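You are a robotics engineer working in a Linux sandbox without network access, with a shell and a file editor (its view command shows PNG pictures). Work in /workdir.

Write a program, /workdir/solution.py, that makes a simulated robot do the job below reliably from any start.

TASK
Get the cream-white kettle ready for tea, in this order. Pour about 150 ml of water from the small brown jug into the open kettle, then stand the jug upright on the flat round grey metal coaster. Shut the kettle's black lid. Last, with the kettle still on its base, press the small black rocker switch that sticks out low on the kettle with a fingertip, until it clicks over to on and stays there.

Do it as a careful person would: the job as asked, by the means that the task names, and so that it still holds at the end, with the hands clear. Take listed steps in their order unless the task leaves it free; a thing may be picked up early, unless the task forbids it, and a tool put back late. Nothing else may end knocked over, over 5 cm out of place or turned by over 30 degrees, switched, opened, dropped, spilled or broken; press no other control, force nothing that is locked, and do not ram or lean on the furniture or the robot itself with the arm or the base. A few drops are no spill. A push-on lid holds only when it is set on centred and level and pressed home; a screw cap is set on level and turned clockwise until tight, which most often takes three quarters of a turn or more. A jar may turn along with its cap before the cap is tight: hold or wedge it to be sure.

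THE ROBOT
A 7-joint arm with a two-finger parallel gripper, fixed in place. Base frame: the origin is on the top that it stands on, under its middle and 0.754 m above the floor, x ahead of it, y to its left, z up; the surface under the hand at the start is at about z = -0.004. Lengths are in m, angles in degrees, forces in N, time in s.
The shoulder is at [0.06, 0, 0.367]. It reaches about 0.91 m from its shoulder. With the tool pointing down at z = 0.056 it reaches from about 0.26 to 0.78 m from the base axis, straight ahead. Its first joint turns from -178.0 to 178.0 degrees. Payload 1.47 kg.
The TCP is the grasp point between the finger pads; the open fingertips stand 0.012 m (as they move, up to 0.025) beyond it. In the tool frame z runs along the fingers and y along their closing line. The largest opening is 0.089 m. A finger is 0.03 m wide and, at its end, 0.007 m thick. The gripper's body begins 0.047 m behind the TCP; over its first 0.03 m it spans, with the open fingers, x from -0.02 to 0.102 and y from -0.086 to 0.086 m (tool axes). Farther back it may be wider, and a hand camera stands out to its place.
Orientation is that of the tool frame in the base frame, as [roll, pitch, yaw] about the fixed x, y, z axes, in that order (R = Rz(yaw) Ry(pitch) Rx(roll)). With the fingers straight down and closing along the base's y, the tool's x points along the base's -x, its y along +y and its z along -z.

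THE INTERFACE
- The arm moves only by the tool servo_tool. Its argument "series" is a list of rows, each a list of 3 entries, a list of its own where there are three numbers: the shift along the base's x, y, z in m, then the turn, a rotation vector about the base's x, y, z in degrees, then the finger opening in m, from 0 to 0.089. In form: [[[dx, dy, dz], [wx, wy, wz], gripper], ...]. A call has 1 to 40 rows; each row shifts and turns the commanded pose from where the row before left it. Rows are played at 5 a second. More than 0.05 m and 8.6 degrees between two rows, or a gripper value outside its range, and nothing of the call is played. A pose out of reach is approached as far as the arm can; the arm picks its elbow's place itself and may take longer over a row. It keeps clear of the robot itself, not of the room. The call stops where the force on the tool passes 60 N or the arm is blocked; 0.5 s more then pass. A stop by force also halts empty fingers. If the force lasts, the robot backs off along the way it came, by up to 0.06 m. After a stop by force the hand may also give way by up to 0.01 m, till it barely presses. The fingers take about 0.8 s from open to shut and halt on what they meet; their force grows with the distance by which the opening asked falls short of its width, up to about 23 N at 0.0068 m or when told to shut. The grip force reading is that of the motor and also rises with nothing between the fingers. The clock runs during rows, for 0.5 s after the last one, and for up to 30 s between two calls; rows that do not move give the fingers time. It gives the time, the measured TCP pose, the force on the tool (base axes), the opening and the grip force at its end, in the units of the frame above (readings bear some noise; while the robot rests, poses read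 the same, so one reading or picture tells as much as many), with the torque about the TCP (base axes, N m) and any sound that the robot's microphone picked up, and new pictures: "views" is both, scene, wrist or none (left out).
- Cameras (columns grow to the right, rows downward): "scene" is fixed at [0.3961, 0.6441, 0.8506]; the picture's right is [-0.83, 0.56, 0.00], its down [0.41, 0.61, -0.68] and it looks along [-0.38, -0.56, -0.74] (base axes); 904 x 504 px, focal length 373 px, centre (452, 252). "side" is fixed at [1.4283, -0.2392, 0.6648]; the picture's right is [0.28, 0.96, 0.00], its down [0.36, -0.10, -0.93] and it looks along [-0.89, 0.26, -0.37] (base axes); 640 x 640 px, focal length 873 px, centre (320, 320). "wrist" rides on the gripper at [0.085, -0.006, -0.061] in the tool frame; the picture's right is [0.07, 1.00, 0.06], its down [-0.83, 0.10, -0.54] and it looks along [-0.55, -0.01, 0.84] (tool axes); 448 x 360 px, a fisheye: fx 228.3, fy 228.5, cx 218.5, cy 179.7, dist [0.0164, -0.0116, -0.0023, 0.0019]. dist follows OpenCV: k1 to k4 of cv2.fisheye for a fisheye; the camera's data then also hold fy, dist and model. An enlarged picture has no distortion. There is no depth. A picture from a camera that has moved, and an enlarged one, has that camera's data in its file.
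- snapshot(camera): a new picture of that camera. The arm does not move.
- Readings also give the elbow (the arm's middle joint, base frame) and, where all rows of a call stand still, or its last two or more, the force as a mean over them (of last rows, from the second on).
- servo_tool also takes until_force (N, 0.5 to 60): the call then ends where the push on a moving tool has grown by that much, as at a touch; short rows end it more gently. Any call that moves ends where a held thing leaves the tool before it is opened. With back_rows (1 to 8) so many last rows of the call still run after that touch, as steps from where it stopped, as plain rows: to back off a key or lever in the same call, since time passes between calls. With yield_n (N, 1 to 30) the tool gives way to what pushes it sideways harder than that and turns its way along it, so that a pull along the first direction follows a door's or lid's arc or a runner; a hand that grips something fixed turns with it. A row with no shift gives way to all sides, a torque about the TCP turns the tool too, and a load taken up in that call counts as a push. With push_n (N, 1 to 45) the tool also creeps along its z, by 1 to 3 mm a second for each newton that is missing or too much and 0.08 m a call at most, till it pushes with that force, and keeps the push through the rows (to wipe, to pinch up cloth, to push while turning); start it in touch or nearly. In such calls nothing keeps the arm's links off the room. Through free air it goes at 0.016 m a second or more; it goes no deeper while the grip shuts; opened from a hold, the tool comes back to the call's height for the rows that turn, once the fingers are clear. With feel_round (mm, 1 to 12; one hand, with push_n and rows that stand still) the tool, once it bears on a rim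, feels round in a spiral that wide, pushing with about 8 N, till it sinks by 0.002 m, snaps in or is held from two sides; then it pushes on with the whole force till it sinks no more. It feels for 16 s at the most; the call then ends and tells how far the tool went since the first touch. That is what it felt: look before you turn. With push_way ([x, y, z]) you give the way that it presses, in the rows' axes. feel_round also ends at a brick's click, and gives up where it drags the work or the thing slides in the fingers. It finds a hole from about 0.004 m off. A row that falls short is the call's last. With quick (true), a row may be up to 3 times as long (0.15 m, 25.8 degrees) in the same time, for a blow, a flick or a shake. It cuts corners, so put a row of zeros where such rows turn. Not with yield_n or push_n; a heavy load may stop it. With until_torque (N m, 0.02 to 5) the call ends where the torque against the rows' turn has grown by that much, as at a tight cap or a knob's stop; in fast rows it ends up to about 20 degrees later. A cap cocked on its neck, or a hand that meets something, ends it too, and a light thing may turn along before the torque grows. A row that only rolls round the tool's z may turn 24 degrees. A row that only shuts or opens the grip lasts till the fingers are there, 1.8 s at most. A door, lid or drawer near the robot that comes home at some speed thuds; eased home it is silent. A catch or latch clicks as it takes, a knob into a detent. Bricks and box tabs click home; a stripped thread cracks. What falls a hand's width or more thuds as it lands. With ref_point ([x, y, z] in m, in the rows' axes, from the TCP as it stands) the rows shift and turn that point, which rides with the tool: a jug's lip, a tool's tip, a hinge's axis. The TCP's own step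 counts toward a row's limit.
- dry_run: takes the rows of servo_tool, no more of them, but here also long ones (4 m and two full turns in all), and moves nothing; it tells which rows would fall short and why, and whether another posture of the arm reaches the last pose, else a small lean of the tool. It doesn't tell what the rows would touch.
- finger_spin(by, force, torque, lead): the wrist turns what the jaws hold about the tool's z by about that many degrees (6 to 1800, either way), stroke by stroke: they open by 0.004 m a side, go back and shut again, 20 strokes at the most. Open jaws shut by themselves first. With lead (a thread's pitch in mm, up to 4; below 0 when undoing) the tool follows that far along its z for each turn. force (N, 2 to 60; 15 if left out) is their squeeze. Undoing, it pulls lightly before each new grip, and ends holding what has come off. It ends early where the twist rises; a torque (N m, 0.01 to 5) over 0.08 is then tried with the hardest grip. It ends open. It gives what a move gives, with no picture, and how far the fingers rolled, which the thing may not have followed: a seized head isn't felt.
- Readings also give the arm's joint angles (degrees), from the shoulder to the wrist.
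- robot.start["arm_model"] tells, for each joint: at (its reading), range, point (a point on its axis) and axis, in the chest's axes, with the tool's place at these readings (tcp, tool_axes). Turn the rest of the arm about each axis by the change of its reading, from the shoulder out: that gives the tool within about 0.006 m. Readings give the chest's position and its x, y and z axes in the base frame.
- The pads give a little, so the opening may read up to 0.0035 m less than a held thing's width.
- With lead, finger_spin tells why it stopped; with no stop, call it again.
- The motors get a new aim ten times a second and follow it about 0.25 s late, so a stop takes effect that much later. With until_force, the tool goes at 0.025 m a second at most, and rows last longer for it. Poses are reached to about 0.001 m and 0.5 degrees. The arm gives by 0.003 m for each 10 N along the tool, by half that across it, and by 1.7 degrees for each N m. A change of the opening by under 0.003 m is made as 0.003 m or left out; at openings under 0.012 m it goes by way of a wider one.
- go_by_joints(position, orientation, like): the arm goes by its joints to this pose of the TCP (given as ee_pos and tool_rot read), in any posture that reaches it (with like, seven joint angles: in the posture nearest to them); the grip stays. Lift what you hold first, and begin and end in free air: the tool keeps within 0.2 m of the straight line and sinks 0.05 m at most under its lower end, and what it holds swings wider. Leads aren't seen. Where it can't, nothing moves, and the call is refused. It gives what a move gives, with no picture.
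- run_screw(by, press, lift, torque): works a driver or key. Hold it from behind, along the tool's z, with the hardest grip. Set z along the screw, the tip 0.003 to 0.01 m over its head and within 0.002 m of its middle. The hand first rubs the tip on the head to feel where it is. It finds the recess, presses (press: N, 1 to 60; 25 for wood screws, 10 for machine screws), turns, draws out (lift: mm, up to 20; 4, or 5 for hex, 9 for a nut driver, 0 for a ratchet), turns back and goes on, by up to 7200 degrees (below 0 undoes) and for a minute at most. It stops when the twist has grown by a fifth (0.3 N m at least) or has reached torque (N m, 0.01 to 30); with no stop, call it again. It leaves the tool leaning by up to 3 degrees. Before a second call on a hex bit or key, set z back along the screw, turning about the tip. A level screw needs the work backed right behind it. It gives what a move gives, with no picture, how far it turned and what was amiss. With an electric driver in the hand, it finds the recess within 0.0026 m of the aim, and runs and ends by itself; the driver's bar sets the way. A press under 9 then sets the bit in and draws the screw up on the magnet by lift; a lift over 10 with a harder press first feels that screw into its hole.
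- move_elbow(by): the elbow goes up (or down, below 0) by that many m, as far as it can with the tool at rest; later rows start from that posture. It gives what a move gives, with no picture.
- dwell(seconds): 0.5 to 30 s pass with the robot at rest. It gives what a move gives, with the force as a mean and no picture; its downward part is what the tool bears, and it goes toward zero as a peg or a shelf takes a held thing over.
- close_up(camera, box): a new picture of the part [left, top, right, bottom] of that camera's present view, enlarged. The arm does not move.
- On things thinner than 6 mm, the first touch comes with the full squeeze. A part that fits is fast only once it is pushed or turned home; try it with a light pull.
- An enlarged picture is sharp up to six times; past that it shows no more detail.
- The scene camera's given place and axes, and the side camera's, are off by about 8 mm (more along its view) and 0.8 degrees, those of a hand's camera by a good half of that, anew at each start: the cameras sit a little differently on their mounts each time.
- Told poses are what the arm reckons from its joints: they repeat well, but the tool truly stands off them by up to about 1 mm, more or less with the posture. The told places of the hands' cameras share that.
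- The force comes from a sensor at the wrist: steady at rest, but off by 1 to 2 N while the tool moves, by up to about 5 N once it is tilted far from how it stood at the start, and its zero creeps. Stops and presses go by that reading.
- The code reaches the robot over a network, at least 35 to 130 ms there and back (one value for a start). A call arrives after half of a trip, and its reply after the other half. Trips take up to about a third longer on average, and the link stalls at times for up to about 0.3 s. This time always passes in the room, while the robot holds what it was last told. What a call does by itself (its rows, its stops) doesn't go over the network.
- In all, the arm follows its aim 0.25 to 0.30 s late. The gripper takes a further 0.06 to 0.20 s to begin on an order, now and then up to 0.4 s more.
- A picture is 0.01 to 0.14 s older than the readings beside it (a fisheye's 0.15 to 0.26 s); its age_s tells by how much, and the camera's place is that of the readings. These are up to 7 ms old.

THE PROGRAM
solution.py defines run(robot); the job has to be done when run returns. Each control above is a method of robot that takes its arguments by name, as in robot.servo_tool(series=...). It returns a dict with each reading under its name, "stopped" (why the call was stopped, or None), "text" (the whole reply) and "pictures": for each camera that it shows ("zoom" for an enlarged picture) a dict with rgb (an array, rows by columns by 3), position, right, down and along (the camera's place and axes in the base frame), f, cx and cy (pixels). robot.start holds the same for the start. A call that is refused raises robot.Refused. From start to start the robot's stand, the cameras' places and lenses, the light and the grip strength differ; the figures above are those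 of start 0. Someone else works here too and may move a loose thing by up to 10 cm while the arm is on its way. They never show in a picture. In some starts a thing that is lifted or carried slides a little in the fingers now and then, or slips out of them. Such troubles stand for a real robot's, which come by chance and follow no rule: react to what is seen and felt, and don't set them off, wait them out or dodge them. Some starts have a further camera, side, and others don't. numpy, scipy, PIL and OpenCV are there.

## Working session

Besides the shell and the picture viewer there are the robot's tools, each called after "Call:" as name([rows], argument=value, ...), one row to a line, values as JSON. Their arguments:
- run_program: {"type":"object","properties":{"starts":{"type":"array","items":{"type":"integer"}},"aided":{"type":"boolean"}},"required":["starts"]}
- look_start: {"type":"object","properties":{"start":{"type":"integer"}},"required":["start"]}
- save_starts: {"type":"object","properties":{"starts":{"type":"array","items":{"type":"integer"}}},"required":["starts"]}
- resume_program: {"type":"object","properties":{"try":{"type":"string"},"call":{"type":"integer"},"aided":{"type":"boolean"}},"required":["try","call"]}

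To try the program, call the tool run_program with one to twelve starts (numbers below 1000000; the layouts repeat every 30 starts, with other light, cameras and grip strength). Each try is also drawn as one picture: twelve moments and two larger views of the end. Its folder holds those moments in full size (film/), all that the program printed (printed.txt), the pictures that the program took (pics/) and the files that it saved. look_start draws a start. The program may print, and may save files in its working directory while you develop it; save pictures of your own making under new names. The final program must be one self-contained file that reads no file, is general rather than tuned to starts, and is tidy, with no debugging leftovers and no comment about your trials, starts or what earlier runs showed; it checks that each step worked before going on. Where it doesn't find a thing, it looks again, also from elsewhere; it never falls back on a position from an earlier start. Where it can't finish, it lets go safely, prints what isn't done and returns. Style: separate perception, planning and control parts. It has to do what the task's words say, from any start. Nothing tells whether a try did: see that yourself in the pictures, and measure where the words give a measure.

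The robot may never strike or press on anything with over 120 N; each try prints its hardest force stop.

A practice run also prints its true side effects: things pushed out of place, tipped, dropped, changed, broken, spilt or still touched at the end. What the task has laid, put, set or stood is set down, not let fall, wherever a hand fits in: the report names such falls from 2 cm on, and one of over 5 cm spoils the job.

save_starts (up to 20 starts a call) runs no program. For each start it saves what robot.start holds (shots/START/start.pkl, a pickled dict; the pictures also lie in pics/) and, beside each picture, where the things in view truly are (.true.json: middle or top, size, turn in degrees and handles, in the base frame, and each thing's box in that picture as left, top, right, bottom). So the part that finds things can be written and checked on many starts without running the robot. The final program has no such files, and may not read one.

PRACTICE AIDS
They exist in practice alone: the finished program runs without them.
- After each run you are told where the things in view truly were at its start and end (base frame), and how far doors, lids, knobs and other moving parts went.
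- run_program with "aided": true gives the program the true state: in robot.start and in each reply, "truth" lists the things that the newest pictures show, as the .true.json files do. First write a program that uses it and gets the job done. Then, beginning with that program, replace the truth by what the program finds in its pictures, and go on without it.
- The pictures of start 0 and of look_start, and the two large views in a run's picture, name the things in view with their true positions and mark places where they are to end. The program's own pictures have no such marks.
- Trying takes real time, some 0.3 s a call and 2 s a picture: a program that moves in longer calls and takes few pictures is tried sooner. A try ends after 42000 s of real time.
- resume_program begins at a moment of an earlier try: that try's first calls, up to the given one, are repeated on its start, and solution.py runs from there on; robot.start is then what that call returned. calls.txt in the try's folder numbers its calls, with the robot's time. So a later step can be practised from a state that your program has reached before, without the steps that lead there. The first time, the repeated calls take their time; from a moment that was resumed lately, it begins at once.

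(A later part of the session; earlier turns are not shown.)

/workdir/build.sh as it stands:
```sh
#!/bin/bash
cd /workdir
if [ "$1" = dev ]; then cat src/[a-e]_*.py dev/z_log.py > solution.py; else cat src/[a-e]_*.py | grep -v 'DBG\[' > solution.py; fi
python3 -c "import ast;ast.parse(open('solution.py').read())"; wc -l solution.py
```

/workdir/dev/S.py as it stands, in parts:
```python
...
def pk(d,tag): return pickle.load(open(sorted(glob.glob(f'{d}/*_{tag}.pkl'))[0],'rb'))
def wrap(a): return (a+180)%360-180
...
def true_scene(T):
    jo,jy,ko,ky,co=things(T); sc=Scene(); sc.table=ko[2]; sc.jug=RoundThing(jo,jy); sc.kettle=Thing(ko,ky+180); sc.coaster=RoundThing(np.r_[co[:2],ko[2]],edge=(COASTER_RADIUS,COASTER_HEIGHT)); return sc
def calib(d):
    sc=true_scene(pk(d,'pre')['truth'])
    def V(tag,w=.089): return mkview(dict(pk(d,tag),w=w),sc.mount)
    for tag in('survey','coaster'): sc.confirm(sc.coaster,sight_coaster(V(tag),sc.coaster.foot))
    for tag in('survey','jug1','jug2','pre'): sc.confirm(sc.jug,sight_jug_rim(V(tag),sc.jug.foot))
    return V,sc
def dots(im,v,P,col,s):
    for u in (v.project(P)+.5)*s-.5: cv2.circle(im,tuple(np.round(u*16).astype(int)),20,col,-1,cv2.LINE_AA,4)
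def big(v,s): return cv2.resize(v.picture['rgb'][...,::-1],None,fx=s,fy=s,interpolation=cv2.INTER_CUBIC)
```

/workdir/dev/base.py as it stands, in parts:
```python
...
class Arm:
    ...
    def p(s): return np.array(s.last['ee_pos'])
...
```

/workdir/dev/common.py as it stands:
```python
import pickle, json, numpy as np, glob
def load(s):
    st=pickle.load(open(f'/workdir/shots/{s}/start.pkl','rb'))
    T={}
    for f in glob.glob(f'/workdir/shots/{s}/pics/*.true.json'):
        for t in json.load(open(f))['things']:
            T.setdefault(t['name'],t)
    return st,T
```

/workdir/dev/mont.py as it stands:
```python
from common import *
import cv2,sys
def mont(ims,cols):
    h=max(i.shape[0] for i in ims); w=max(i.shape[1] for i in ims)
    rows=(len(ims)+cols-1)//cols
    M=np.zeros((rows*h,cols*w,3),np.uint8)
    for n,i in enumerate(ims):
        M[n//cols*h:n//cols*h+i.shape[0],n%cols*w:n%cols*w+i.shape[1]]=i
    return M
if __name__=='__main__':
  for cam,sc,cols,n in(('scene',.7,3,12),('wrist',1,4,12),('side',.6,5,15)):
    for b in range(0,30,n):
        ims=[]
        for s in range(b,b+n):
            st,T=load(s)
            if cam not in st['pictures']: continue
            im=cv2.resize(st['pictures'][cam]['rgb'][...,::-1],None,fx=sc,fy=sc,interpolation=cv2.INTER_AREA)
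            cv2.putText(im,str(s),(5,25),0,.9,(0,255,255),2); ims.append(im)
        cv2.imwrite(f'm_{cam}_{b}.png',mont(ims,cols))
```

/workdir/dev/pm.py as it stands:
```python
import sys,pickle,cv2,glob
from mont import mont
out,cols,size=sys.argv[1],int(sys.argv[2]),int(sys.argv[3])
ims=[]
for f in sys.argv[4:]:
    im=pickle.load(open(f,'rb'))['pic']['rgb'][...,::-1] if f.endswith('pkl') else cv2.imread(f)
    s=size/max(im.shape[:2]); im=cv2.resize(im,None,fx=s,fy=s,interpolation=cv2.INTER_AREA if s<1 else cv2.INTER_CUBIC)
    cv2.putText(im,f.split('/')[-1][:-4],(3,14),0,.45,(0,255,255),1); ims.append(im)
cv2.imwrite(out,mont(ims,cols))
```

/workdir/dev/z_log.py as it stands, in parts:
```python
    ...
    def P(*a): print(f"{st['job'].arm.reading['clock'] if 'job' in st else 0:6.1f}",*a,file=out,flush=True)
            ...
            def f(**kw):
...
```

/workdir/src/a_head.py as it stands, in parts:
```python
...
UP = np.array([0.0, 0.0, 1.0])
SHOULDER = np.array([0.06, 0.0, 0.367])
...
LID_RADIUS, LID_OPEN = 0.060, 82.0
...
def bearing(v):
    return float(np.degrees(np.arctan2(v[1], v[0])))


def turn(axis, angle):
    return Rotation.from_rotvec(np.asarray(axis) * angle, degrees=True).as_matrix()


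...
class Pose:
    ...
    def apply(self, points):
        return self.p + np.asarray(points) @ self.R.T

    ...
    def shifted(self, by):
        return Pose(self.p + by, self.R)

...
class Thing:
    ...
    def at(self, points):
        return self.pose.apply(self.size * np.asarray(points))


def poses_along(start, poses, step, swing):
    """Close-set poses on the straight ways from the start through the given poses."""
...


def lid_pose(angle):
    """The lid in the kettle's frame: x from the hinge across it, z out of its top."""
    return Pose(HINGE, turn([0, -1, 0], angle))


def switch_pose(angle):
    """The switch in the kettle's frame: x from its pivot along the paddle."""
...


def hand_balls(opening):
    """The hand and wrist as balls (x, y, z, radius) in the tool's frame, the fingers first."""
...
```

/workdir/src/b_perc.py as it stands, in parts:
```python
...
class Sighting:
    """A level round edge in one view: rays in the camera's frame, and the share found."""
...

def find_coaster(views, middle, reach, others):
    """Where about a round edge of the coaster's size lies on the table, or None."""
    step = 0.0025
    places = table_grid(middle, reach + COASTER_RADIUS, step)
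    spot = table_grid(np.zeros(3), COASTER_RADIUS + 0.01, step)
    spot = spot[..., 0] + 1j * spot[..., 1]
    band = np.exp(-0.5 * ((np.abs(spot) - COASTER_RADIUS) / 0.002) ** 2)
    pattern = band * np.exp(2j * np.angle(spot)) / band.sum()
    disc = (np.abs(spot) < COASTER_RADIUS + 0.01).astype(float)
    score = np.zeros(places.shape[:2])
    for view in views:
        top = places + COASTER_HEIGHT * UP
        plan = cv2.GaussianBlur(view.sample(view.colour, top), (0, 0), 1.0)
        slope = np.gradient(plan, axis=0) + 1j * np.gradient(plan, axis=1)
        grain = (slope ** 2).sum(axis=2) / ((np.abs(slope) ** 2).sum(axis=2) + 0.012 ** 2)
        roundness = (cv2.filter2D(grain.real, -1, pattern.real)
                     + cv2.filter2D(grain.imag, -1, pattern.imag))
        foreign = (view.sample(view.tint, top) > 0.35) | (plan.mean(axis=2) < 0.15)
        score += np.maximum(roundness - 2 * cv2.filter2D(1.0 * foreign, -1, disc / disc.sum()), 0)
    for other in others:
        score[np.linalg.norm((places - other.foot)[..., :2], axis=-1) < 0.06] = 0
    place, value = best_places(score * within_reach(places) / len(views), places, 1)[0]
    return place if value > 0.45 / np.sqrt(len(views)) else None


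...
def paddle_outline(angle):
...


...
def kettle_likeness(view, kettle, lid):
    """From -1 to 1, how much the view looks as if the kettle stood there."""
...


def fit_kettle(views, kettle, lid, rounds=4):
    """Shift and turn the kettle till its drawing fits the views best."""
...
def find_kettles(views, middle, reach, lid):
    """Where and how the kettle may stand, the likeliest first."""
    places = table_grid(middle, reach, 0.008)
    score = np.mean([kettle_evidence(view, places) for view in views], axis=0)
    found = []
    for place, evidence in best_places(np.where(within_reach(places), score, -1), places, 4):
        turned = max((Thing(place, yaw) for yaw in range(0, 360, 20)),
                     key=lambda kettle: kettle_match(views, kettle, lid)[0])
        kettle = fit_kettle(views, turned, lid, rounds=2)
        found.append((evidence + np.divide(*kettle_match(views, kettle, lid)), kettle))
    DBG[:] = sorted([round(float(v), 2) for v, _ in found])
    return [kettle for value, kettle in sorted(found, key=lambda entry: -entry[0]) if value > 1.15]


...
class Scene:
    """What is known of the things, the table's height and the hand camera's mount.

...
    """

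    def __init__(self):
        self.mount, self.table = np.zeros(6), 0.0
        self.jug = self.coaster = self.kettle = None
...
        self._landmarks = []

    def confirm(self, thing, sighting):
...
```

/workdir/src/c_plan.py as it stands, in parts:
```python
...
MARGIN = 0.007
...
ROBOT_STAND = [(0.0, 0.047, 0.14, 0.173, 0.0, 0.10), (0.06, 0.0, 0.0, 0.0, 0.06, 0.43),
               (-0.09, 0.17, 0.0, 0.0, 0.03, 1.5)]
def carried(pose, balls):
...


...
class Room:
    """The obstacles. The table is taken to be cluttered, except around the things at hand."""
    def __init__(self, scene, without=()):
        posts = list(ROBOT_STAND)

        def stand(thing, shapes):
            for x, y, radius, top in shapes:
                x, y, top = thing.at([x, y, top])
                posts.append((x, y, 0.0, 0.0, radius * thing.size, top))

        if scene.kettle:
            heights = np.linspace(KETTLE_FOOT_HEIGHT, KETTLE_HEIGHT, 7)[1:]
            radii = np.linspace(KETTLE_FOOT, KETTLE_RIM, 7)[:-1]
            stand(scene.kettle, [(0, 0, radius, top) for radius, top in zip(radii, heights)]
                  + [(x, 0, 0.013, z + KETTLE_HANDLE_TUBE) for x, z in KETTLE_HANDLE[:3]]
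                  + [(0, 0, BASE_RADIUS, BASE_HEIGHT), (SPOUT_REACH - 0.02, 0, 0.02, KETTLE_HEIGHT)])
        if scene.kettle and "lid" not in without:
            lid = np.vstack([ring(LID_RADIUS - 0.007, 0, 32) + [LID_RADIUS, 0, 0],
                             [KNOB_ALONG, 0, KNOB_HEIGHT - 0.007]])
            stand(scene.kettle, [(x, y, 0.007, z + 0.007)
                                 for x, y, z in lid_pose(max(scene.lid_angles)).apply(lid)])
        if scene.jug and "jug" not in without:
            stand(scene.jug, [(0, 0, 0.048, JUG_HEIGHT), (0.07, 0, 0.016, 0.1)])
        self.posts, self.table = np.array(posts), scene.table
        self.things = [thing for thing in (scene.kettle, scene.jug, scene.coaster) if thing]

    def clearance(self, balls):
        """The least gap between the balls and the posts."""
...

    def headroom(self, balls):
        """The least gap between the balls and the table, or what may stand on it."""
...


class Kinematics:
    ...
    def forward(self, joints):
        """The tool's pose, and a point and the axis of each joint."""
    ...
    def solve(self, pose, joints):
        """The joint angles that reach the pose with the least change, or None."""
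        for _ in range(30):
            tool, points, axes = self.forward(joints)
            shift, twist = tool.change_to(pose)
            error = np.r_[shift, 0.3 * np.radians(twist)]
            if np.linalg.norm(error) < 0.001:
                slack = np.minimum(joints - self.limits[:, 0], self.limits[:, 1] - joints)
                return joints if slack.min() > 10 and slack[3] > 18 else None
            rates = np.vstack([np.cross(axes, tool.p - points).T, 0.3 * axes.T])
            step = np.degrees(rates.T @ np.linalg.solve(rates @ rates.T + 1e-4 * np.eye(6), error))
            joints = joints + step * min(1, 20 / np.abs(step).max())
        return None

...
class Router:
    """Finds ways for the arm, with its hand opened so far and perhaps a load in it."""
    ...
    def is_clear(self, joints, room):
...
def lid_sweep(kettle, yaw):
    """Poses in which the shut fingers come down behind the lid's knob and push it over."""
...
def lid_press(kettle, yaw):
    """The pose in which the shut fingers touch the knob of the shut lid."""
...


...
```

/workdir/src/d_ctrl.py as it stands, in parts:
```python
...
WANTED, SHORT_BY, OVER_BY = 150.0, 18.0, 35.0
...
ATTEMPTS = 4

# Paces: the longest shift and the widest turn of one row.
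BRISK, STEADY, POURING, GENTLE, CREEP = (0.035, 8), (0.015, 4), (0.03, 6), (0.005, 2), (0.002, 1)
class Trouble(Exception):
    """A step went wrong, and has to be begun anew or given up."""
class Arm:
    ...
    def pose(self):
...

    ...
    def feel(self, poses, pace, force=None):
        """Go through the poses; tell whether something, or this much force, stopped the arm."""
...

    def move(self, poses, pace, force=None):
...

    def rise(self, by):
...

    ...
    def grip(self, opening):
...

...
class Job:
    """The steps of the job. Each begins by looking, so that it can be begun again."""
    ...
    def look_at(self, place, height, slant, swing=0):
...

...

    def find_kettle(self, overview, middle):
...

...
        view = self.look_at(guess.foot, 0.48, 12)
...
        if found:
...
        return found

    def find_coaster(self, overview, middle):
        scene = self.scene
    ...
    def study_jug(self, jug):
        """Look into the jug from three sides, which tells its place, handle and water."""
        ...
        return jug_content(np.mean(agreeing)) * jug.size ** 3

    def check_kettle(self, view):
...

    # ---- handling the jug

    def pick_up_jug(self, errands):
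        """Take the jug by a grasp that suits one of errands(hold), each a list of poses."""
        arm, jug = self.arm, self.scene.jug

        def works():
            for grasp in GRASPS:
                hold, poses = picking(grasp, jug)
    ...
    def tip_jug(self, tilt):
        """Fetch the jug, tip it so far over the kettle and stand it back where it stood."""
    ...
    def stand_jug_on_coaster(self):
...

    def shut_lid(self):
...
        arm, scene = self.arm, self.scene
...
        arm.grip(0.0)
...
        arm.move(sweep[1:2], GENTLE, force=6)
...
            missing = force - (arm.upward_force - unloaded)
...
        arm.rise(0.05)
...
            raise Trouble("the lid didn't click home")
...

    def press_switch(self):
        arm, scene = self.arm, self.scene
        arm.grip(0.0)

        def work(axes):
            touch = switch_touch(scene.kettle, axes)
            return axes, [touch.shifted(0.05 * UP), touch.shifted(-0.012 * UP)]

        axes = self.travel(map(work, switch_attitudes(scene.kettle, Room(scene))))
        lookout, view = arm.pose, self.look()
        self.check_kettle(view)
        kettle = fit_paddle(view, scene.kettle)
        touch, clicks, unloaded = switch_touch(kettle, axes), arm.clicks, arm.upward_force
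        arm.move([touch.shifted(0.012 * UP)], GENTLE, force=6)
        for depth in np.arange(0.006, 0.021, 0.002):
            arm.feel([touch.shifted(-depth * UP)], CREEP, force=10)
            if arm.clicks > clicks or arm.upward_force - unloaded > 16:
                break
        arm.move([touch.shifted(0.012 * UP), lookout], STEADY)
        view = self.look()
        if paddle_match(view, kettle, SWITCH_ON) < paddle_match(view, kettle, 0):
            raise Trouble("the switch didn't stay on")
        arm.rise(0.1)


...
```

```bash
cd /workdir && python3 - <<'E'
s=open('src/b_perc.py').read()
s=s.replace("if value > 0.9]","if value > 1.15]")
s=s.replace("        self.lid = LID_OPEN\n","        self.lid_angles = (LID_OPEN,)\n")
s=s.replace('''    """What is known of the things, the table's height and the hand camera's mount."""''','''    """What is known of the things, the table's height and the hand camera's mount.

    lid_angles lists how the kettle's lid may stand.
    """''')
open('src/b_perc.py','w').write(s)
s=open('src/c_plan.py').read()
s=s.replace("lid_pose(scene.lid)","lid_pose(max(scene.lid_angles))")
open('src/c_plan.py','w').write(s)
s=open('src/d_ctrl.py').read()
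a=s.index('    def find_kettle('); b=s.index('    def find_coaster(')
s=s[:a]+'''    def find_kettle(self, overview, middle):
        return any(self.study_kettle(guess, [overview]) for lid in self.scene.lid_angles
                   for guess in find_kettles([overview], middle, 0.45, lid)[:2])

    def study_kettle(self, guess, views=()):
        """See from close by whether the kettle is there, and just how it stands."""
        view = self.look_at(guess.foot, 0.48, 12)
        fits = [(fit_kettle([*views, view], guess, lid), lid) for lid in self.scene.lid_angles]
        kettle, lid = max(fits, key=lambda fit: kettle_likeness(view, *fit))
        found = kettle_likeness(view, kettle, lid) > 0.45
        if found:
            self.scene.kettle = kettle
        return found

'''+s[b:]
a=s.index('    def check_kettle('); b=s.index('    # ---- handling')
s=s[:a]+'''    def check_kettle(self, view):
        kettle, lid = self.scene.kettle, max(self.scene.lid_angles)
        seen = fit_kettle([view], kettle, lid)
        if np.linalg.norm(seen.foot - kettle.foot) > 0.012 or kettle_likeness(view, seen, lid) < 0.1:
            raise Trouble("the kettle isn't where it was")

'''+s[b:]
a=s.index('    def shut_lid('); b=s.index('    def press_switch(')
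s=s[:a]+'''    def shut_lid(self):
        """Push the lid over by its knob, then press the knob till the catch takes."""
        arm, scene = self.arm, self.scene
        if not self.study_kettle(scene.kettle):
            raise Trouble("the kettle isn't where it was")
        arm.grip(0.0)
        yaw = self.travel(((yaw, lid_sweep(scene.kettle, yaw) + [lid_press(scene.kettle, yaw)])
                           for yaw in (0, 30, -30, 60, -60, 90, -90)), touching="lid")
        sweep, touch = lid_sweep(scene.kettle, yaw), lid_press(scene.kettle, yaw)
        clicks, unloaded, scene.lid_angles = arm.clicks, arm.upward_force, (LID_OPEN, 0)
        arm.move(sweep[1:2], GENTLE, force=6)
        arm.move(sweep[2:] + [touch.shifted(0.018 * UP)], GENTLE, force=12)
        for force in LID_FORCES:
            missing = force - (arm.upward_force - unloaded)
            if missing > 2 and arm.clicks == clicks:
                arm.feel([touch.shifted(-0.025 * UP)], CREEP, missing)
        pressed_home = arm.upward_force - unloaded > 35 and arm.pose.p[2] < touch.p[2] + 0.008
        arm.rise(0.05)
        if arm.clicks == clicks and not pressed_home:
            raise Trouble("the lid didn't click home")
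        scene.lid_angles = (0,)

'''+s[b:]
s=s.replace("ATTEMPTS = 4\n","LID_FORCES = (10, 20, 32, 46)\nATTEMPTS = 4\n").replace("        self.switch_clicked = False\n","")
open('src/d_ctrl.py','w').write(s)
E
./build.sh dev
cd dev; cat > m1.py <<'E'
# kinematic mock: runs the job with true places, no pictures
from S import *
import traceback
class Mock:
    class Refused(Exception): pass
    def __init__(s,st): s.start=st; s.K=Kinematics(st); s.q=np.array(st['joint angles']); s.w=.089; s.rows=0; s.sw=0; s.pose=s.K.forward(s.q)[0]
    def rep(s,**k): return dict(ee_pos=s.pose.p,tool_rot=Rotation.from_matrix(s.pose.R).as_euler('xyz',degrees=True),gripper_width=s.w,contact_force=[0,0,0],text='',**{'joint angles':s.q,'stopped':None,**k})
    def dry_run(s,series): return dict(text='')
    def dwell(s,seconds): return s.rep()
    def go_by_joints(s,position,orientation,like): s.q=np.array(like); s.pose=s.K.forward(s.q)[0]; s.sw+=1; LOG.append('swing'); return s.rep()
    def servo_tool(s,series,until_force=None):
        for d,w,g in series:
            s.pose=Pose(s.pose.p+d,turn(w,1)@s.pose.R); q=s.K.solve(s.pose,s.q); s.rows+=1
            if q is None: LOG.append('LIM')
            else: s.q=q
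            if g==0 and s.w>0.02 and s.pose.p[2]<.1: s.w=.0495 if s.w>.045 else .011
            elif g>0 or not J.hold: s.w=g
            if until_force==3.5 and s.pose.p[2]<J.scene.table+.083: return s.rep(stopped='touch')
        return s.rep(**({'heard':'click'} if until_force==10 else {}))
def mock(s,perturb=None):
    global J,LOG
    st,T=load(s); r=Mock(st); J=Job(r); t=true_scene(T); LOG=[]; t0=time.time()
    if perturb: perturb(t)
    J.look=lambda:None; J.scene.confirm=lambda a,b:True; J.check_kettle=lambda v:None; J.scene.table=t.table
    G=Job.travel.__globals__
    G.update(sight_jug_rim=lambda v,p:Sighting(None,0,1,p,0),find_handle=lambda v,j:j.yaw,fit_held_jug=lambda v,t,h,s:h,coaster_shows=lambda *a:True,fit_kettle=lambda v,g,l:g,kettle_likeness=lambda *a:1,fit_paddle=lambda v,k:k,paddle_match=lambda v,k,a:a)
    tv=J.travel
    def travel(w,touching=None):
        c=tv(w,touching)
        if isinstance(c,Grasp): LOG.append(f'g{c.angle},{c.side}')
        elif isinstance(c,np.ndarray): o=t.kettle.yaw+120; LOG.append(f'sw lean{np.degrees(np.arccos(-c[2,2])):.0f} way{wrap(bearing(-c[:,2])-o):.0f} yaw{wrap(bearing(c[:,0])-o):.0f} q{r.q.round().astype(int)}')
        elif not isinstance(c,Pose): LOG.append(round(c) if abs(c-round(c))<1e-9 and isinstance(c,int) else f'y{c-J.scene.jug.yaw:.0f}')
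        else: LOG.append('v')
        return c
    J.travel=travel
    try:
        J.look_at(t.jug.foot,.55,-4); J.study_kettle(t.kettle); J.look_at(t.coaster.foot,.44,12); J.scene.coaster=t.coaster; J.study_jug(t.jug)
        J.tip_jug(78); J.study_jug(J.scene.jug); J.stand_jug_on_coaster(); J.shut_lid(); J.press_switch()
    except Trouble as e: LOG.append('TROUBLE '+str(e)+str([f.name for f in traceback.extract_tb(e.__traceback__)][1:3]))
    print(s,r.rows,f'{time.time()-t0:.0f}s',*LOG,flush=True)
if __name__=='__main__':
    for s in (map(int,sys.argv[1:]) if sys.argv[1:] else range(40)): mock(s)
E
python3 m1.py
```

```text
1374 solution.py
0 502 1s swing v v v v v v g0,-1 -90 y0 v v v g0,-1 y0 v 0 sw lean18 way-20 yaw1 q[ 11  12  36 144 -30  43 -42]
1 512 1s v v v v v v g0,-1 -90 y0 v v v g0,-1 y0 v 0 swing sw lean42 way-60 yaw-22 q[  49   -8 -102  162  -59   57  -45] LIM LIM LIM LIM LIM LIM LIM
2 380 1s v swing v v v v v g0,-1 -90 y0 v v v g0,-1 y0 v TROUBLE the arm has no clear way there['shut_lid', 'travel']
3 561 1s v v v v v v swing g0,-1 -90 y0 v v v g0,-1 y0 v 0 sw lean26 way-60 yaw3 q[-99  -2  35 161 -42  37 -95]
4 524 2s v v v v v v g0,-1 -90 y0 v v v g0,-1 y0 v 0 swing sw lean34 way-60 yaw4 q[ 81 -14 -89 162 -59  55 -74]
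5 512 1s v v v v v v g0,-1 -90 y0 v v v g0,-1 y0 v 0 sw lean18 way-20 yaw1 q[ 42  10   9 143 -25  41 -52]
6 511 1s v v v v v v g0,-1 -90 y0 v v v g0,-1 y0 v swing 0 sw lean18 way-20 yaw1 q[132 -48 -96 149 -72  70 -25]
7 518 1s v v v v v v g0,-1 -90 y0 v v v g0,-1 y0 v 0 sw lean18 way-20 yaw1 q[ 13   5  30 152 -30  37 -52]
8 485 1s swing v v v v v v g0,-1 -90 y0 v v v g0,-1 y0 v 0 sw lean18 way-20 yaw1 q[ 15  11  31 146 -33  40 -48]
9 509 1s v v v v v v g0,-1 -90 y0 v v v g0,-1 y0 v 0 sw lean18 way-20 yaw1 q[ 30  13  44 145 -39  42 -48]
10 494 1s v v v v v v g0,-1 -90 y0 v v v g0,-1 y0 v 0 sw lean18 way-20 yaw1 q[  1  14  50 145 -39  43 -45]
11 85 1s swing v v v swing v v v g60,-1 TROUBLE the fingers didn't shut on the jug as they should['tip_jug', 'pick_up_jug']
12 509 1s swing v v v v v v g0,-1 -90 y0 v v v g0,-1 y0 v 0 sw lean18 way-20 yaw1 q[  6   7  37 151 -32  38 -49]
13 384 1s v v v v v v g0,-1 -90 y0 v v v g0,-1 y0 v TROUBLE the arm has no clear way there['shut_lid', 'travel']
14 510 1s swing v v v v v v g0,-1 -90 y0 v v v g0,-1 y0 v 0 sw lean18 way-20 yaw1 q[ 14  12  37 143 -34  43 -47]
15 473 0s swing v v v v v v g0,-1 -90 y0 v v v g0,-1 y0 v 0 sw lean18 way-20 yaw1 q[ 12  15  40 142 -32  45 -38]
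16 509 1s swing v v v v v v g0,-1 -90 y0 v v v g0,-1 y0 v 0 sw lean18 way-20 yaw1 q[ 10  14  34 142 -33  43 -44]
17 516 1s v v v v v v g0,-1 -90 y0 v v v g0,-1 y0 v 0 sw lean18 way-20 yaw1 q[ 17   5  21 151 -30  37 -56]
18 485 0s v v v v v v g0,-1 -90 y0 v v v g0,-1 y0 v 0 sw lean18 way-20 yaw1 q[ -1  16  49 143 -40  45 -43]
19 116 3s v v v swing v v v swing g120,-1 TROUBLE the fingers didn't shut on the jug as they should['tip_jug', 'pick_up_jug']
20 518 1s v v v v v v g0,-1 -90 y0 v v v g0,-1 y0 v 0 sw lean18 way-20 yaw1 q[ 37   9  39 149 -37  38 -54]
21 499 2s v v v v v v g0,-1 -90 y0 v v v g0,-1 y0 v swing 0 sw lean42 way-80 yaw3 q[-69  24  62 151 -47  69 -77]
22 500 1s swing v v v v v v g0,-1 -90 y0 v v v g0,-1 y0 v 0 sw lean18 way-20 yaw1 q[  6   5  38 153 -32  37 -52]
23 514 1s v v v v v v g0,-1 -90 y0 v v v g0,-1 y0 v 0 sw lean18 way-20 yaw1 q[ 43  12   0 142 -23  39 -54]
24 485 1s swing v v v v v v g0,-1 -90 y0 v v v g0,-1 y0 v 0 sw lean18 way-20 yaw1 q[ -4   5  42 153 -34  37 -55]
25 520 1s v v v v v v g0,-1 -90 y0 v v v g0,-1 y0 v 0 sw lean18 way-20 yaw1 q[  6  10  41 147 -35  41 -49]
26 97 1s swing v v v swing v v v swing g60,-1 TROUBLE the fingers didn't shut on the jug as they should['tip_jug', 'pick_up_jug']
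27 518 1s v v v v v v g0,-1 -90 y0 v v v g0,-1 y0 v 0 sw lean18 way-20 yaw1 q[ 37  11  41 147 -38  40 -49]
28 524 1s v v v v v v g0,-1 -90 y0 v v v g0,-1 y0 v 0 sw lean42 way-80 yaw3 q[  54    9  -59  161  -29   49 -101]
29 511 1s v v v v v v g0,-1 -90 y0 v v v g0,-1 y0 v swing 0 sw lean18 way-20 yaw1 q[  5   8  41 150 -34  39 -48]
30 520 1s v v v v v v g0,-1 -90 y0 v v v g0,-1 y0 v 0 sw lean18 way-20 yaw1 q[ 19  11  29 144 -28  42 -44]
31 512 1s v v v v v v g0,-1 -90 y0 v v v g0,-1 y0 v 0 swing sw lean42 way-60 yaw-22 q[  49   -8 -102  162  -59   57  -45] LIM LIM LIM LIM LIM LIM LIM
32 523 1s v v v v v v swing g0,-1 -90 y0 v v v g0,-1 y0 v swing 90 swing sw lean34 way-60 yaw4 q[-26   1  -2 161 -33  48 -78]
33 561 1s v v v v v v swing g0,-1 -90 y0 v v v g0,-1 y0 v 0 sw lean26 way-60 yaw3 q[-99  -2  36 161 -42  37 -95]
34 516 2s swing v v v v v v swing g0,-1 -90 y0 v v v g0,-1 y0 v swing 0 swing sw lean34 way-60 yaw4 q[ 81 -14 -89 162 -59  55 -74]
35 512 1s v v v v v v g0,-1 -90 y0 v v v g0,-1 y0 v 0 sw lean18 way-20 yaw1 q[ 41  10  10 143 -25  41 -52]
36 513 1s v v v v v v g0,-1 -90 y0 v v v g0,-1 y0 v swing 0 sw lean18 way-20 yaw1 q[132 -48 -96 149 -72  70 -25]
37 499 1s swing v v v v v v g0,-1 -90 y0 v v v g0,-1 y0 v 0 sw lean18 way-20 yaw1 q[ 10   5  33 152 -31  38 -52]
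38 504 1s v v v v v v g0,-1 -90 y0 v v v g0,-1 y0 v 0 sw lean18 way-20 yaw1 q[  3  13  43 145 -38  42 -45]
39 508 1s v v v v v v g0,-1 -90 y0 v v v g0,-1 y0 v 0 sw lean18 way-20 yaw1 q[ 52  10  23 146 -33  39 -53]
```

```bash
cd /workdir/dev; cat > m2.py <<'E'
from S import *
for d in sorted(glob.glob('/workdir/runs/007_*')):
    st,log=pickle.load(open(d+'/log.pk','rb')); K=Kinematics(st); sc=Scene(); rm=Room(sc)
    rows=[]
    for r in log:
        if 'joint angles' not in r: continue
        q=np.array(r['joint angles']); tool,P,_=K.forward(q); h=carried(tool,hand_balls(r['gripper_width']))
        ua=(cdist(h[:,:3],np.linspace(P[1],P[3],12)).min(1)-h[:,3]); g=[]
        for p in ROBOT_STAND: rm.posts=np.array([p]); g.append(rm.clearance(h))
        oor=any('out of reach' in k for k in r)
        if ua.min()<.08 or min(g)<.02 or oor: print(d[-7:],r['clock'],r['ee_pos'],q.round(),round(ua.min(),3),ua.argmin(),np.array(g)*1e3,[str(v)[:50] for k,v in r.items() if 'out of' in k])
E
python3 m2.py; cd ..; python3 dev/pm.py dev/v.png 2 900 runs/007_start11/film.png runs/007_start2/film.png
```

```text
_start1 121.5 [0.0998, -0.2056, 0.2126] [-90. -64.  24. 181.  21.  55. -73.] 0.14 6 [110.3  71.6 316.1] ["row 8 (row 8: the arm would meet the robot's body;"]
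_start1 122.4 [0.0998, -0.2056, 0.2125] [-90. -64.  24. 181.  21.  55. -73.] 0.14 6 [109.5  71.3 315.8] ["row 1 (row 1: the arm would meet the robot's body;"]
_start1 158.8 [0.0998, -0.2056, 0.2125] [-90. -64.  24. 181.  21.  55. -73.] 0.14 6 [109.5  71.3 315.8] ["row 1 (row 1: the arm would meet the robot's body;"]
start11 120.4 [0.117, -0.1519, 0.3403] [ -22.  -93.  -28.  162.  -28.  100. -102.] 0.079 8 [213.3   7.9 263.6] []
start11 123.3 [0.1339, -0.1593, 0.1943] [ -27. -116.  -70.  181.  -68.  107.  -96.] 0.112 11 [ 71.8  26.2 281.2] ['row 9 (row 9: joint 2, 4 at its end (1 is at the s']
start11 124.2 [0.1359, -0.1621, 0.1867] [ -27. -116.  -74.  181.  -72.  107.  -96.] 0.115 11 [ 65.6  29.5 284.5] ['row 1 (row 1: joint 2, 4 at its end (1 is at the s']
start11 125.8 [0.1368, -0.1639, 0.1796] [ -28. -116.  -77.  181.  -75.  107.  -97.] 0.117 11 [ 60.6  31.8 287. ] ['row 5 (row 5: joint 2, 4 at its end (1 is at the s']
start11 127.7 [0.1385, -0.1656, 0.1704] [ -27. -115.  -82.  181.  -79.  108.  -96.] 0.121 11 [ 53.4  35.1 290.4] ['row 6 (row 6: joint 2, 4 at its end (1 is at the s']
start11 129.7 [0.1405, -0.1682, 0.1597] [ -28. -116.  -87.  181.  -84.  108.  -97.] 0.124 12 [ 45.9  38.3 293.8] ['row 7 (row 7: joint 2, 4 at its end (1 is at the s']
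start11 131.1 [0.1407, -0.1682, 0.1547] [ -29. -115.  -90.  181.  -86.  108.  -97.] 0.124 12 [ 42.7  38.6 294. ] ['row 4 (row 4: joint 2, 4 at its end (1 is at the s']
start11 132.0 [0.1408, -0.1683, 0.1529] [ -29. -115.  -90.  181.  -87.  108.  -98.] 0.123 12 [ 41.3  38.6 294. ] ['row 1 (row 1: joint 2, 4 at its end (1 is at the s']
start11 134.1 [0.1167, -0.1518, 0.3418] [-12. -95. -30. 160. -31. 105. -94.] 0.082 8 [214.5   9.6 265.4] []
_start2 90.5 [0.1928, -0.44, 0.1953] [-176.  -61.   90.  127.   71.   72.  -79.] 0.359 12 [291.1 332.4 573.5] ['row 3 (row 3: joint 1 at its end (1 is at the shou']
_start2 118.9 [0.2005, -0.1201, 0.2553] [ -90. -101.   50.  171.   49.   99.  -71.] 0.124 6 [139.   64.  312.3] ["row 5 (row 5: the arm would meet the robot's body;"]
_start2 119.8 [0.2006, -0.1201, 0.2554] [ -90. -101.   50.  171.   49.   99.  -71.] 0.124 6 [139.3  64.1 312.1] ["row 1 (row 1: the arm would meet the robot's body;"]
_start2 166.7 [0.2006, -0.1208, 0.2517] [-101. -113.   52.  170.   55.  111.  -80.] 0.124 6 [135.7  64.3 312.6] ["row 1 (row 1: the arm would meet the robot's body;"]
start26 116.5 [0.1149, -0.1328, 0.34] [ -14. -100.  -26.  162.  -28.  107.  -97.] 0.063 8 [211.8 -10.1 243.6] []
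start26 118.6 [0.1283, -0.1363, 0.2309] [ -26. -116.  -50.  180.  -49.  107.  -99.] 0.077 9 [102.7   3.8 256.3] ["row 7 (row 7: the arm would meet the robot's body;"]
start26 119.5 [0.1284, -0.1362, 0.2308] [ -26. -115.  -50.  180.  -49.  107.  -99.] 0.077 9 [102.3   3.9 256.3] ["row 1 (row 1: the arm would meet the robot's body;"]
start26 128.1 [0.1284, -0.1361, 0.2297] [ -26. -116.  -50.  180.  -49.  107.  -99.] 0.078 9 [101.9   4.1 256.6] []
start26 136.7 [0.1284, -0.1361, 0.2297] [ -26. -116.  -50.  180.  -49.  107.  -99.] 0.078 9 [101.9   4.1 256.6] []
start26 139.6 [0.1284, -0.1361, 0.2297] [ -26. -116.  -50.  180.  -49.  107.  -99.] 0.078 9 [101.9   4.1 256.6] []
start26 148.2 [0.1284, -0.1361, 0.2297] [ -26. -116.  -50.  180.  -49.  107.  -99.] 0.078 9 [101.9   4.1 256.6] []
start26 156.8 [0.1284, -0.1361, 0.2297] [ -26. -116.  -50.  180.  -49.  107.  -99.] 0.078 9 [101.9   4.1 256.6] []
start26 159.0 [0.1284, -0.1361, 0.2297] [ -26. -116.  -50.  180.  -49.  107.  -99.] 0.078 9 [101.9   4.1 256.6] []
start26 159.8 [0.1284, -0.1361, 0.2297] [ -26. -116.  -50.  180.  -49.  107.  -99.] 0.078 9 [101.9   4.1 256.6] ["row 1 (row 1: the arm would meet the robot's body;"]
start26 161.3 [0.1149, -0.1316, 0.3417] [-17. -98. -25. 162. -27. 106. -99.] 0.063 8 [213.2 -10.1 243.4] []
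```

View /workdir/dev/v.png

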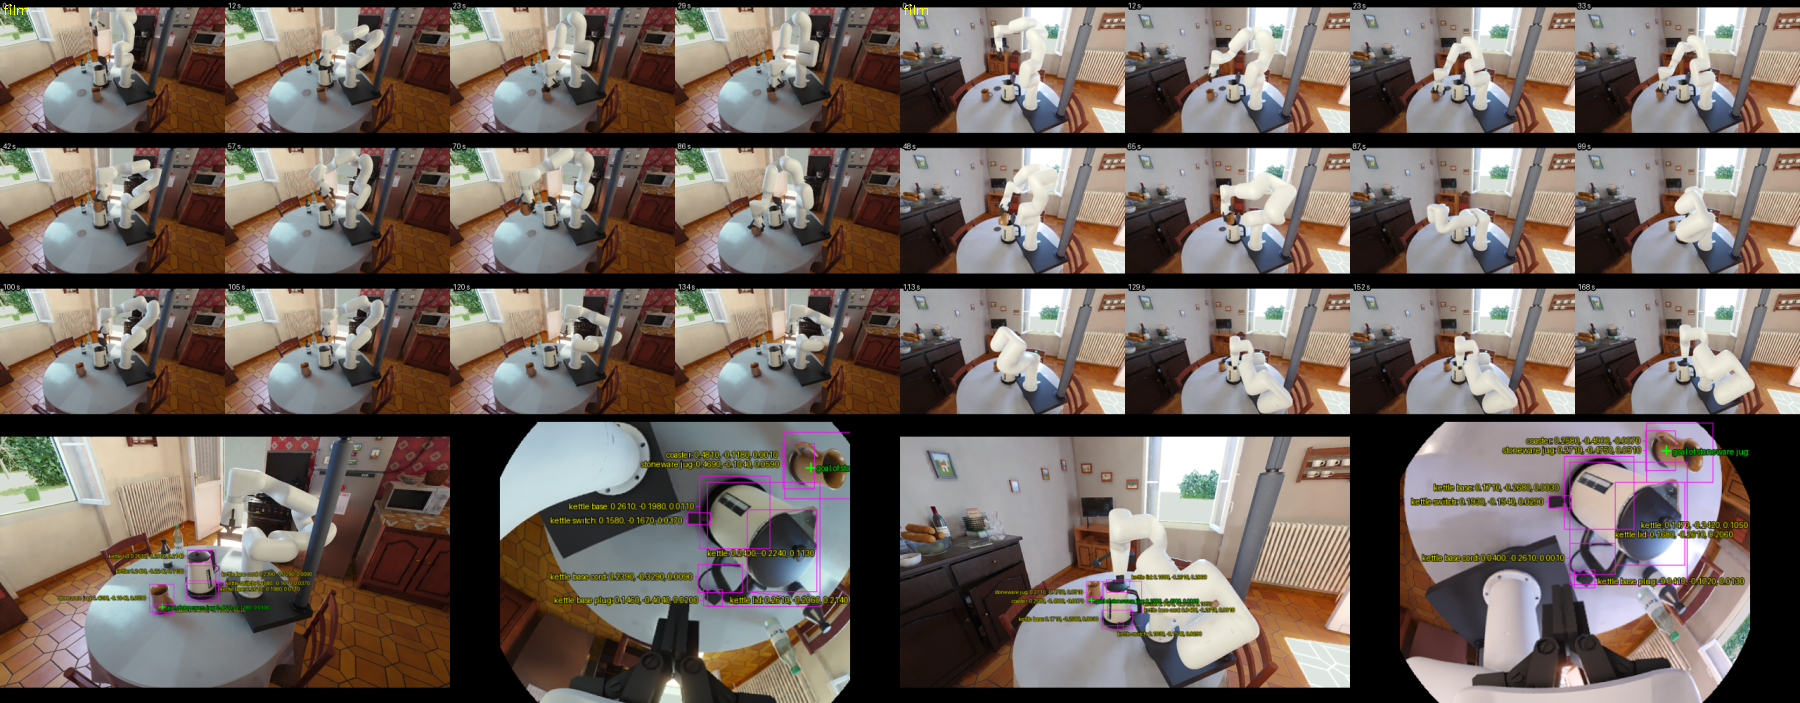

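```bash
cd /workdir/dev; sed -i 's/slack.min() > 10 and slack\[3\] > 18/slack.min() > 8 and joints[3] > 18/' ../src/c_plan.py; cat > m3.py <<'E'
import m1
from S import *
from collections import Counter
C=Counter()
def rehearse(self,joints,poses,room):
    if joints is None: return None
    for pose in poses_along(self.kinematics.forward(joints)[0],poses,.025,10):
        q=self.kinematics.solve(pose,joints)
        if q is None: C[(len(m1.LOG),len(poses),'ik',str((joints/10).round()*10))]+=1; return None
        joints=q
        if not self.is_clear(q,room):
            tool,P,_=self.kinematics.forward(q); h=carried(tool,self.hand); b=np.vstack([h,np.c_[np.linspace(P[3],P[5],8),np.full(8,.058)]]+([carried(tool,self.load)] if self.load is not None else []))
            posts=room.posts; w=[]
            for j,p in enumerate(posts):
                room.posts=p[None]
                if room.clearance(b)<MARGIN: w.append((j,int(np.argmin([room.clearance(x[None]) for x in b]))))
            room.posts=posts
            C[(len(m1.LOG),len(poses),'hit',str(w[:1]),room.headroom(b[:21])<MARGIN,round(pose.p[2],1))]+=1; return None
    return joints
Router.rehearse=rehearse
for s in map(int,sys.argv[1:]):
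    C.clear(); m1.mock(s)
    for k,v in list(C.items())[:14]: print('   ',k,v)
E
python3 m3.py 2 13 11 19 26
```

```text
2 509 1s v swing v v v v v g0,-1 -90 y0 v v v g0,-1 y0 v 0 swing sw lean26 way-60 yaw3 q[-33  -6  -1 167 -32  40 -83]
    (1, 3, 'hit', '[(2, 13)]', False, np.float64(0.4)) 2
    (17, 3, 'hit', '[(2, 13)]', False, np.float64(0.3)) 2
    (17, 3, 'hit', '[(2, 13)]', False, np.float64(0.4)) 1
    (17, 3, 'hit', '[(2, 13)]', False, np.float64(0.5)) 1
13 512 1s v v v v v v g0,-1 -90 y0 v v v g0,-1 y0 v 0 swing sw lean18 way-20 yaw1 q[ 32 -40 -77 171 -79  58 -48]
    (12, 4, 'hit', '[(13, 4)]', False, np.float64(0.1)) 9
    (12, 4, 'ik', '[-160.  -20.  120.  140.   40.   30. -110.]') 1
    (13, 3, 'hit', '[(13, 4)]', False, np.float64(0.1)) 1
    (16, 3, 'hit', '[(2, 13)]', False, np.float64(0.3)) 2
    (16, 3, 'hit', '[(2, 13)]', False, np.float64(0.4)) 1
    (16, 3, 'hit', '[(2, 13)]', False, np.float64(0.5)) 3
    (16, 3, 'hit', '[(1, 18)]', False, np.float64(0.2)) 1
    (16, 3, 'ik', '[ -70.  -60.   50.  170.   30.   60. -130.]') 1
11 535 1s swing v v v v v v swing g0,-1 -90 y0 v v v g0,-1 y0 v 0 swing sw lean42 way60 yaw-7 q[-93   2   3 161  38  54  75]
    (0, 3, 'ik', '[-70. -20.   0. 110.  10. 100. 160.]') 1
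    (7, 3, 'ik', '[  20.  -40.  -40.  170.  -30.   50. -110.]') 3
    (7, 3, 'hit', '[(1, 18)]', False, np.float64(0.2)) 3
    (7, 3, 'ik', '[ -10.  -40.    0.  170.    0.   50. -130.]') 1
    (7, 3, 'hit', '[(2, 13)]', False, np.float64(0.5)) 2
    (14, 4, 'hit', '[(6, 4)]', False, np.float64(0.1)) 6
    (14, 3, 'ik', '[ -10.  -40.    0.  170.    0.   50. -130.]') 1
    (14, 3, 'hit', '[(2, 13)]', False, np.float64(0.5)) 2
    (14, 3, 'ik', '[  20.  -40.  -40.  170.  -30.   50. -110.]') 1
    (15, 3, 'hit', '[(13, 4)]', False, np.float64(0.1)) 1
    (18, 3, 'hit', '[]', True, np.float64(0.3)) 2
    (18, 3, 'hit', '[]', True, np.float64(0.4)) 1
    (18, 3, 'ik', '[  30. -110.  -30.  140.  -40.  110. -120.]') 1
19 544 1s v v v v v v g0,-1 -90 y0 v v v g0,-1 y0 v 0 swing sw lean42 way60 yaw-7 q[-87   5   3 159  36  54  75]
    (12, 4, 'hit', '[(6, 4)]', False, np.float64(0.1)) 8
    (12, 3, 'hit', '[(1, 18)]', False, np.float64(0.2)) 3
    (12, 3, 'hit', '[(2, 13)]', False, np.float64(0.5)) 6
    (12, 4, 'hit', '[(13, 4)]', False, np.float64(0.1)) 7
    (12, 4, 'ik', '[  60.   10.  -60.  160.   20.   20. -160.]') 2
    (12, 4, 'ik', '[  60.   10.  -60.  160.   30.   20. -160.]') 4
    (13, 3, 'hit', '[(13, 4)]', False, np.float64(0.1)) 1
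    (16, 3, 'hit', '[]', True, np.float64(0.3)) 2
    (16, 3, 'ik', '[  20. -100.  -40.  150.  -40.  100. -120.]') 1
    (16, 3, 'ik', '[  40. -110.  -30.  130.  -30.  110. -130.]') 1
26 475 1s swing v v v v v v swing g0,-1 -90 y30 v v v g0,-1 y0 swing v swing 0 TROUBLE the arm has no clear way there['press_switch', 'travel']
    (0, 3, 'ik', '[-70. -30.  10. 110.  10. 100. 160.]') 1
    (7, 3, 'ik', '[  30.  -40.  -30.  170.  -30.   40. -100.]') 2
    (7, 3, 'hit', '[(1, 18)]', False, np.float64(0.2)) 5
    (7, 3, 'hit', '[(2, 13)]', False, np.float64(0.5)) 2
    (10, 1, 'ik', '[ 60. -20. -70. 170. -50.  20. -80.]') 1
    (10, 1, 'ik', '[ 60. -10. -70. 170. -50.  20. -80.]') 1
    (10, 1, 'ik', '[ 60. -10. -70. 170. -50.  20. -90.]') 1
    (10, 1, 'ik', '[ 60. -10. -70. 170. -40.  20. -90.]') 1
    (10, 3, 'ik', '[ 40. -40. -30. 170. -30.  50. -60.]') 1
    (10, 3, 'ik', '[ 30. -40. -30. 170. -30.  50. -60.]') 1
    (10, 3, 'ik', '[ 30. -40. -30. 170. -20.  50. -60.]') 2
    (14, 4, 'hit', '[(13, 4)]', False, np.float64(0.1)) 22
    (14, 4, 'ik', '[  50.   -0.  -60.  170.  -10.   10. -150.]') 1
    (14, 4, 'ik', '[  60.   -0.  -60.  170.  -10.   10. -150.]') 1
```

```bash
cd /workdir/dev; cat > p8.py <<'E'
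from S import *
from mont import mont
ims=[]
for d,tags in (('/workdir/runs/007_start26',('kettle','sw1','t0')),('/workdir/runs/007_start11',('sw1','at','pre'))):
    V,sc=calib(d); t=true_scene(pk(d,'pre')['truth'])
    st,log=pickle.load(open(d+'/log.pk','rb')); print([round(r['joint angles'][3]) for r in log if 'joint angles' in r])
    for tag in tags:
        v=V(tag); im=big(v,1.45)
        c=np.array([[.14,-.126],[.14,.22],[-.14,.22],[-.14,-.126],[.14,-.126]])
        for z,col in((.1,(0,255,0)),(.065,(0,0,255))):
            dots(im,v,np.vstack([np.c_[np.linspace(a,b,30),np.full(30,z)] for a,b in zip(c,c[1:])]),col,1.45)
        dots(im,v,t.kettle.at(paddle_outline(0)),(255,255,0),1.45); ims.append(im)
cv2.imwrite('v.png',mont(ims,3))
for s in range(40):
    t=true_scene(load(s)[1]); p=t.kettle.at(switch_pose(0).apply([.0425,0,0]))
    if np.linalg.norm(p[:2]-SHOULDER[:2])<.27: print(s,p[:2]*1e3,round(t.kettle.yaw+120)%360)
E
python3 p8.py
```

```text
[147, 136, 112, 132, 171, 166, 138, 173, 174, 174, 174, 173, 174, 155, 162, 163, 137, 137, 137, 137, 163, 151, 132, 143, 145, 145, 144, 144, 144, 145, 154, 130, 111, 138, 151, 152, 153, 153, 154, 145, 156, 158, 159, 150, 162, 180, 180, 180, 180, 180, 180, 180, 180, 180, 162]
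[147, 135, 113, 132, 170, 167, 133, 173, 174, 174, 174, 174, 174, 155, 160, 162, 134, 134, 134, 134, 162, 150, 133, 144, 146, 146, 146, 146, 146, 146, 155, 131, 112, 136, 149, 150, 151, 151, 151, 142, 153, 155, 155, 156, 147, 162, 181, 181, 181, 181, 181, 181, 181, 160]
1 [  91.4 -229.6] 74
2 [ 194.2 -151.1] 78
3 [ 116.9 -256.6] 69
4 [ 255.7 -107. ] 118
11 [ 155.5 -166.1] 161
13 [ 220.9 -147.7] 75
19 [ 168.5 -161. ] 170
21 [237.5 -93.4] 113
26 [ 153.6 -144.6] 164
28 [ 213.2 -114.8] 120
31 [  91.4 -229.6] 74
32 [ 194.2 -152.1] 78
33 [ 116.9 -256.6] 69
34 [ 255.7 -107. ] 118
```

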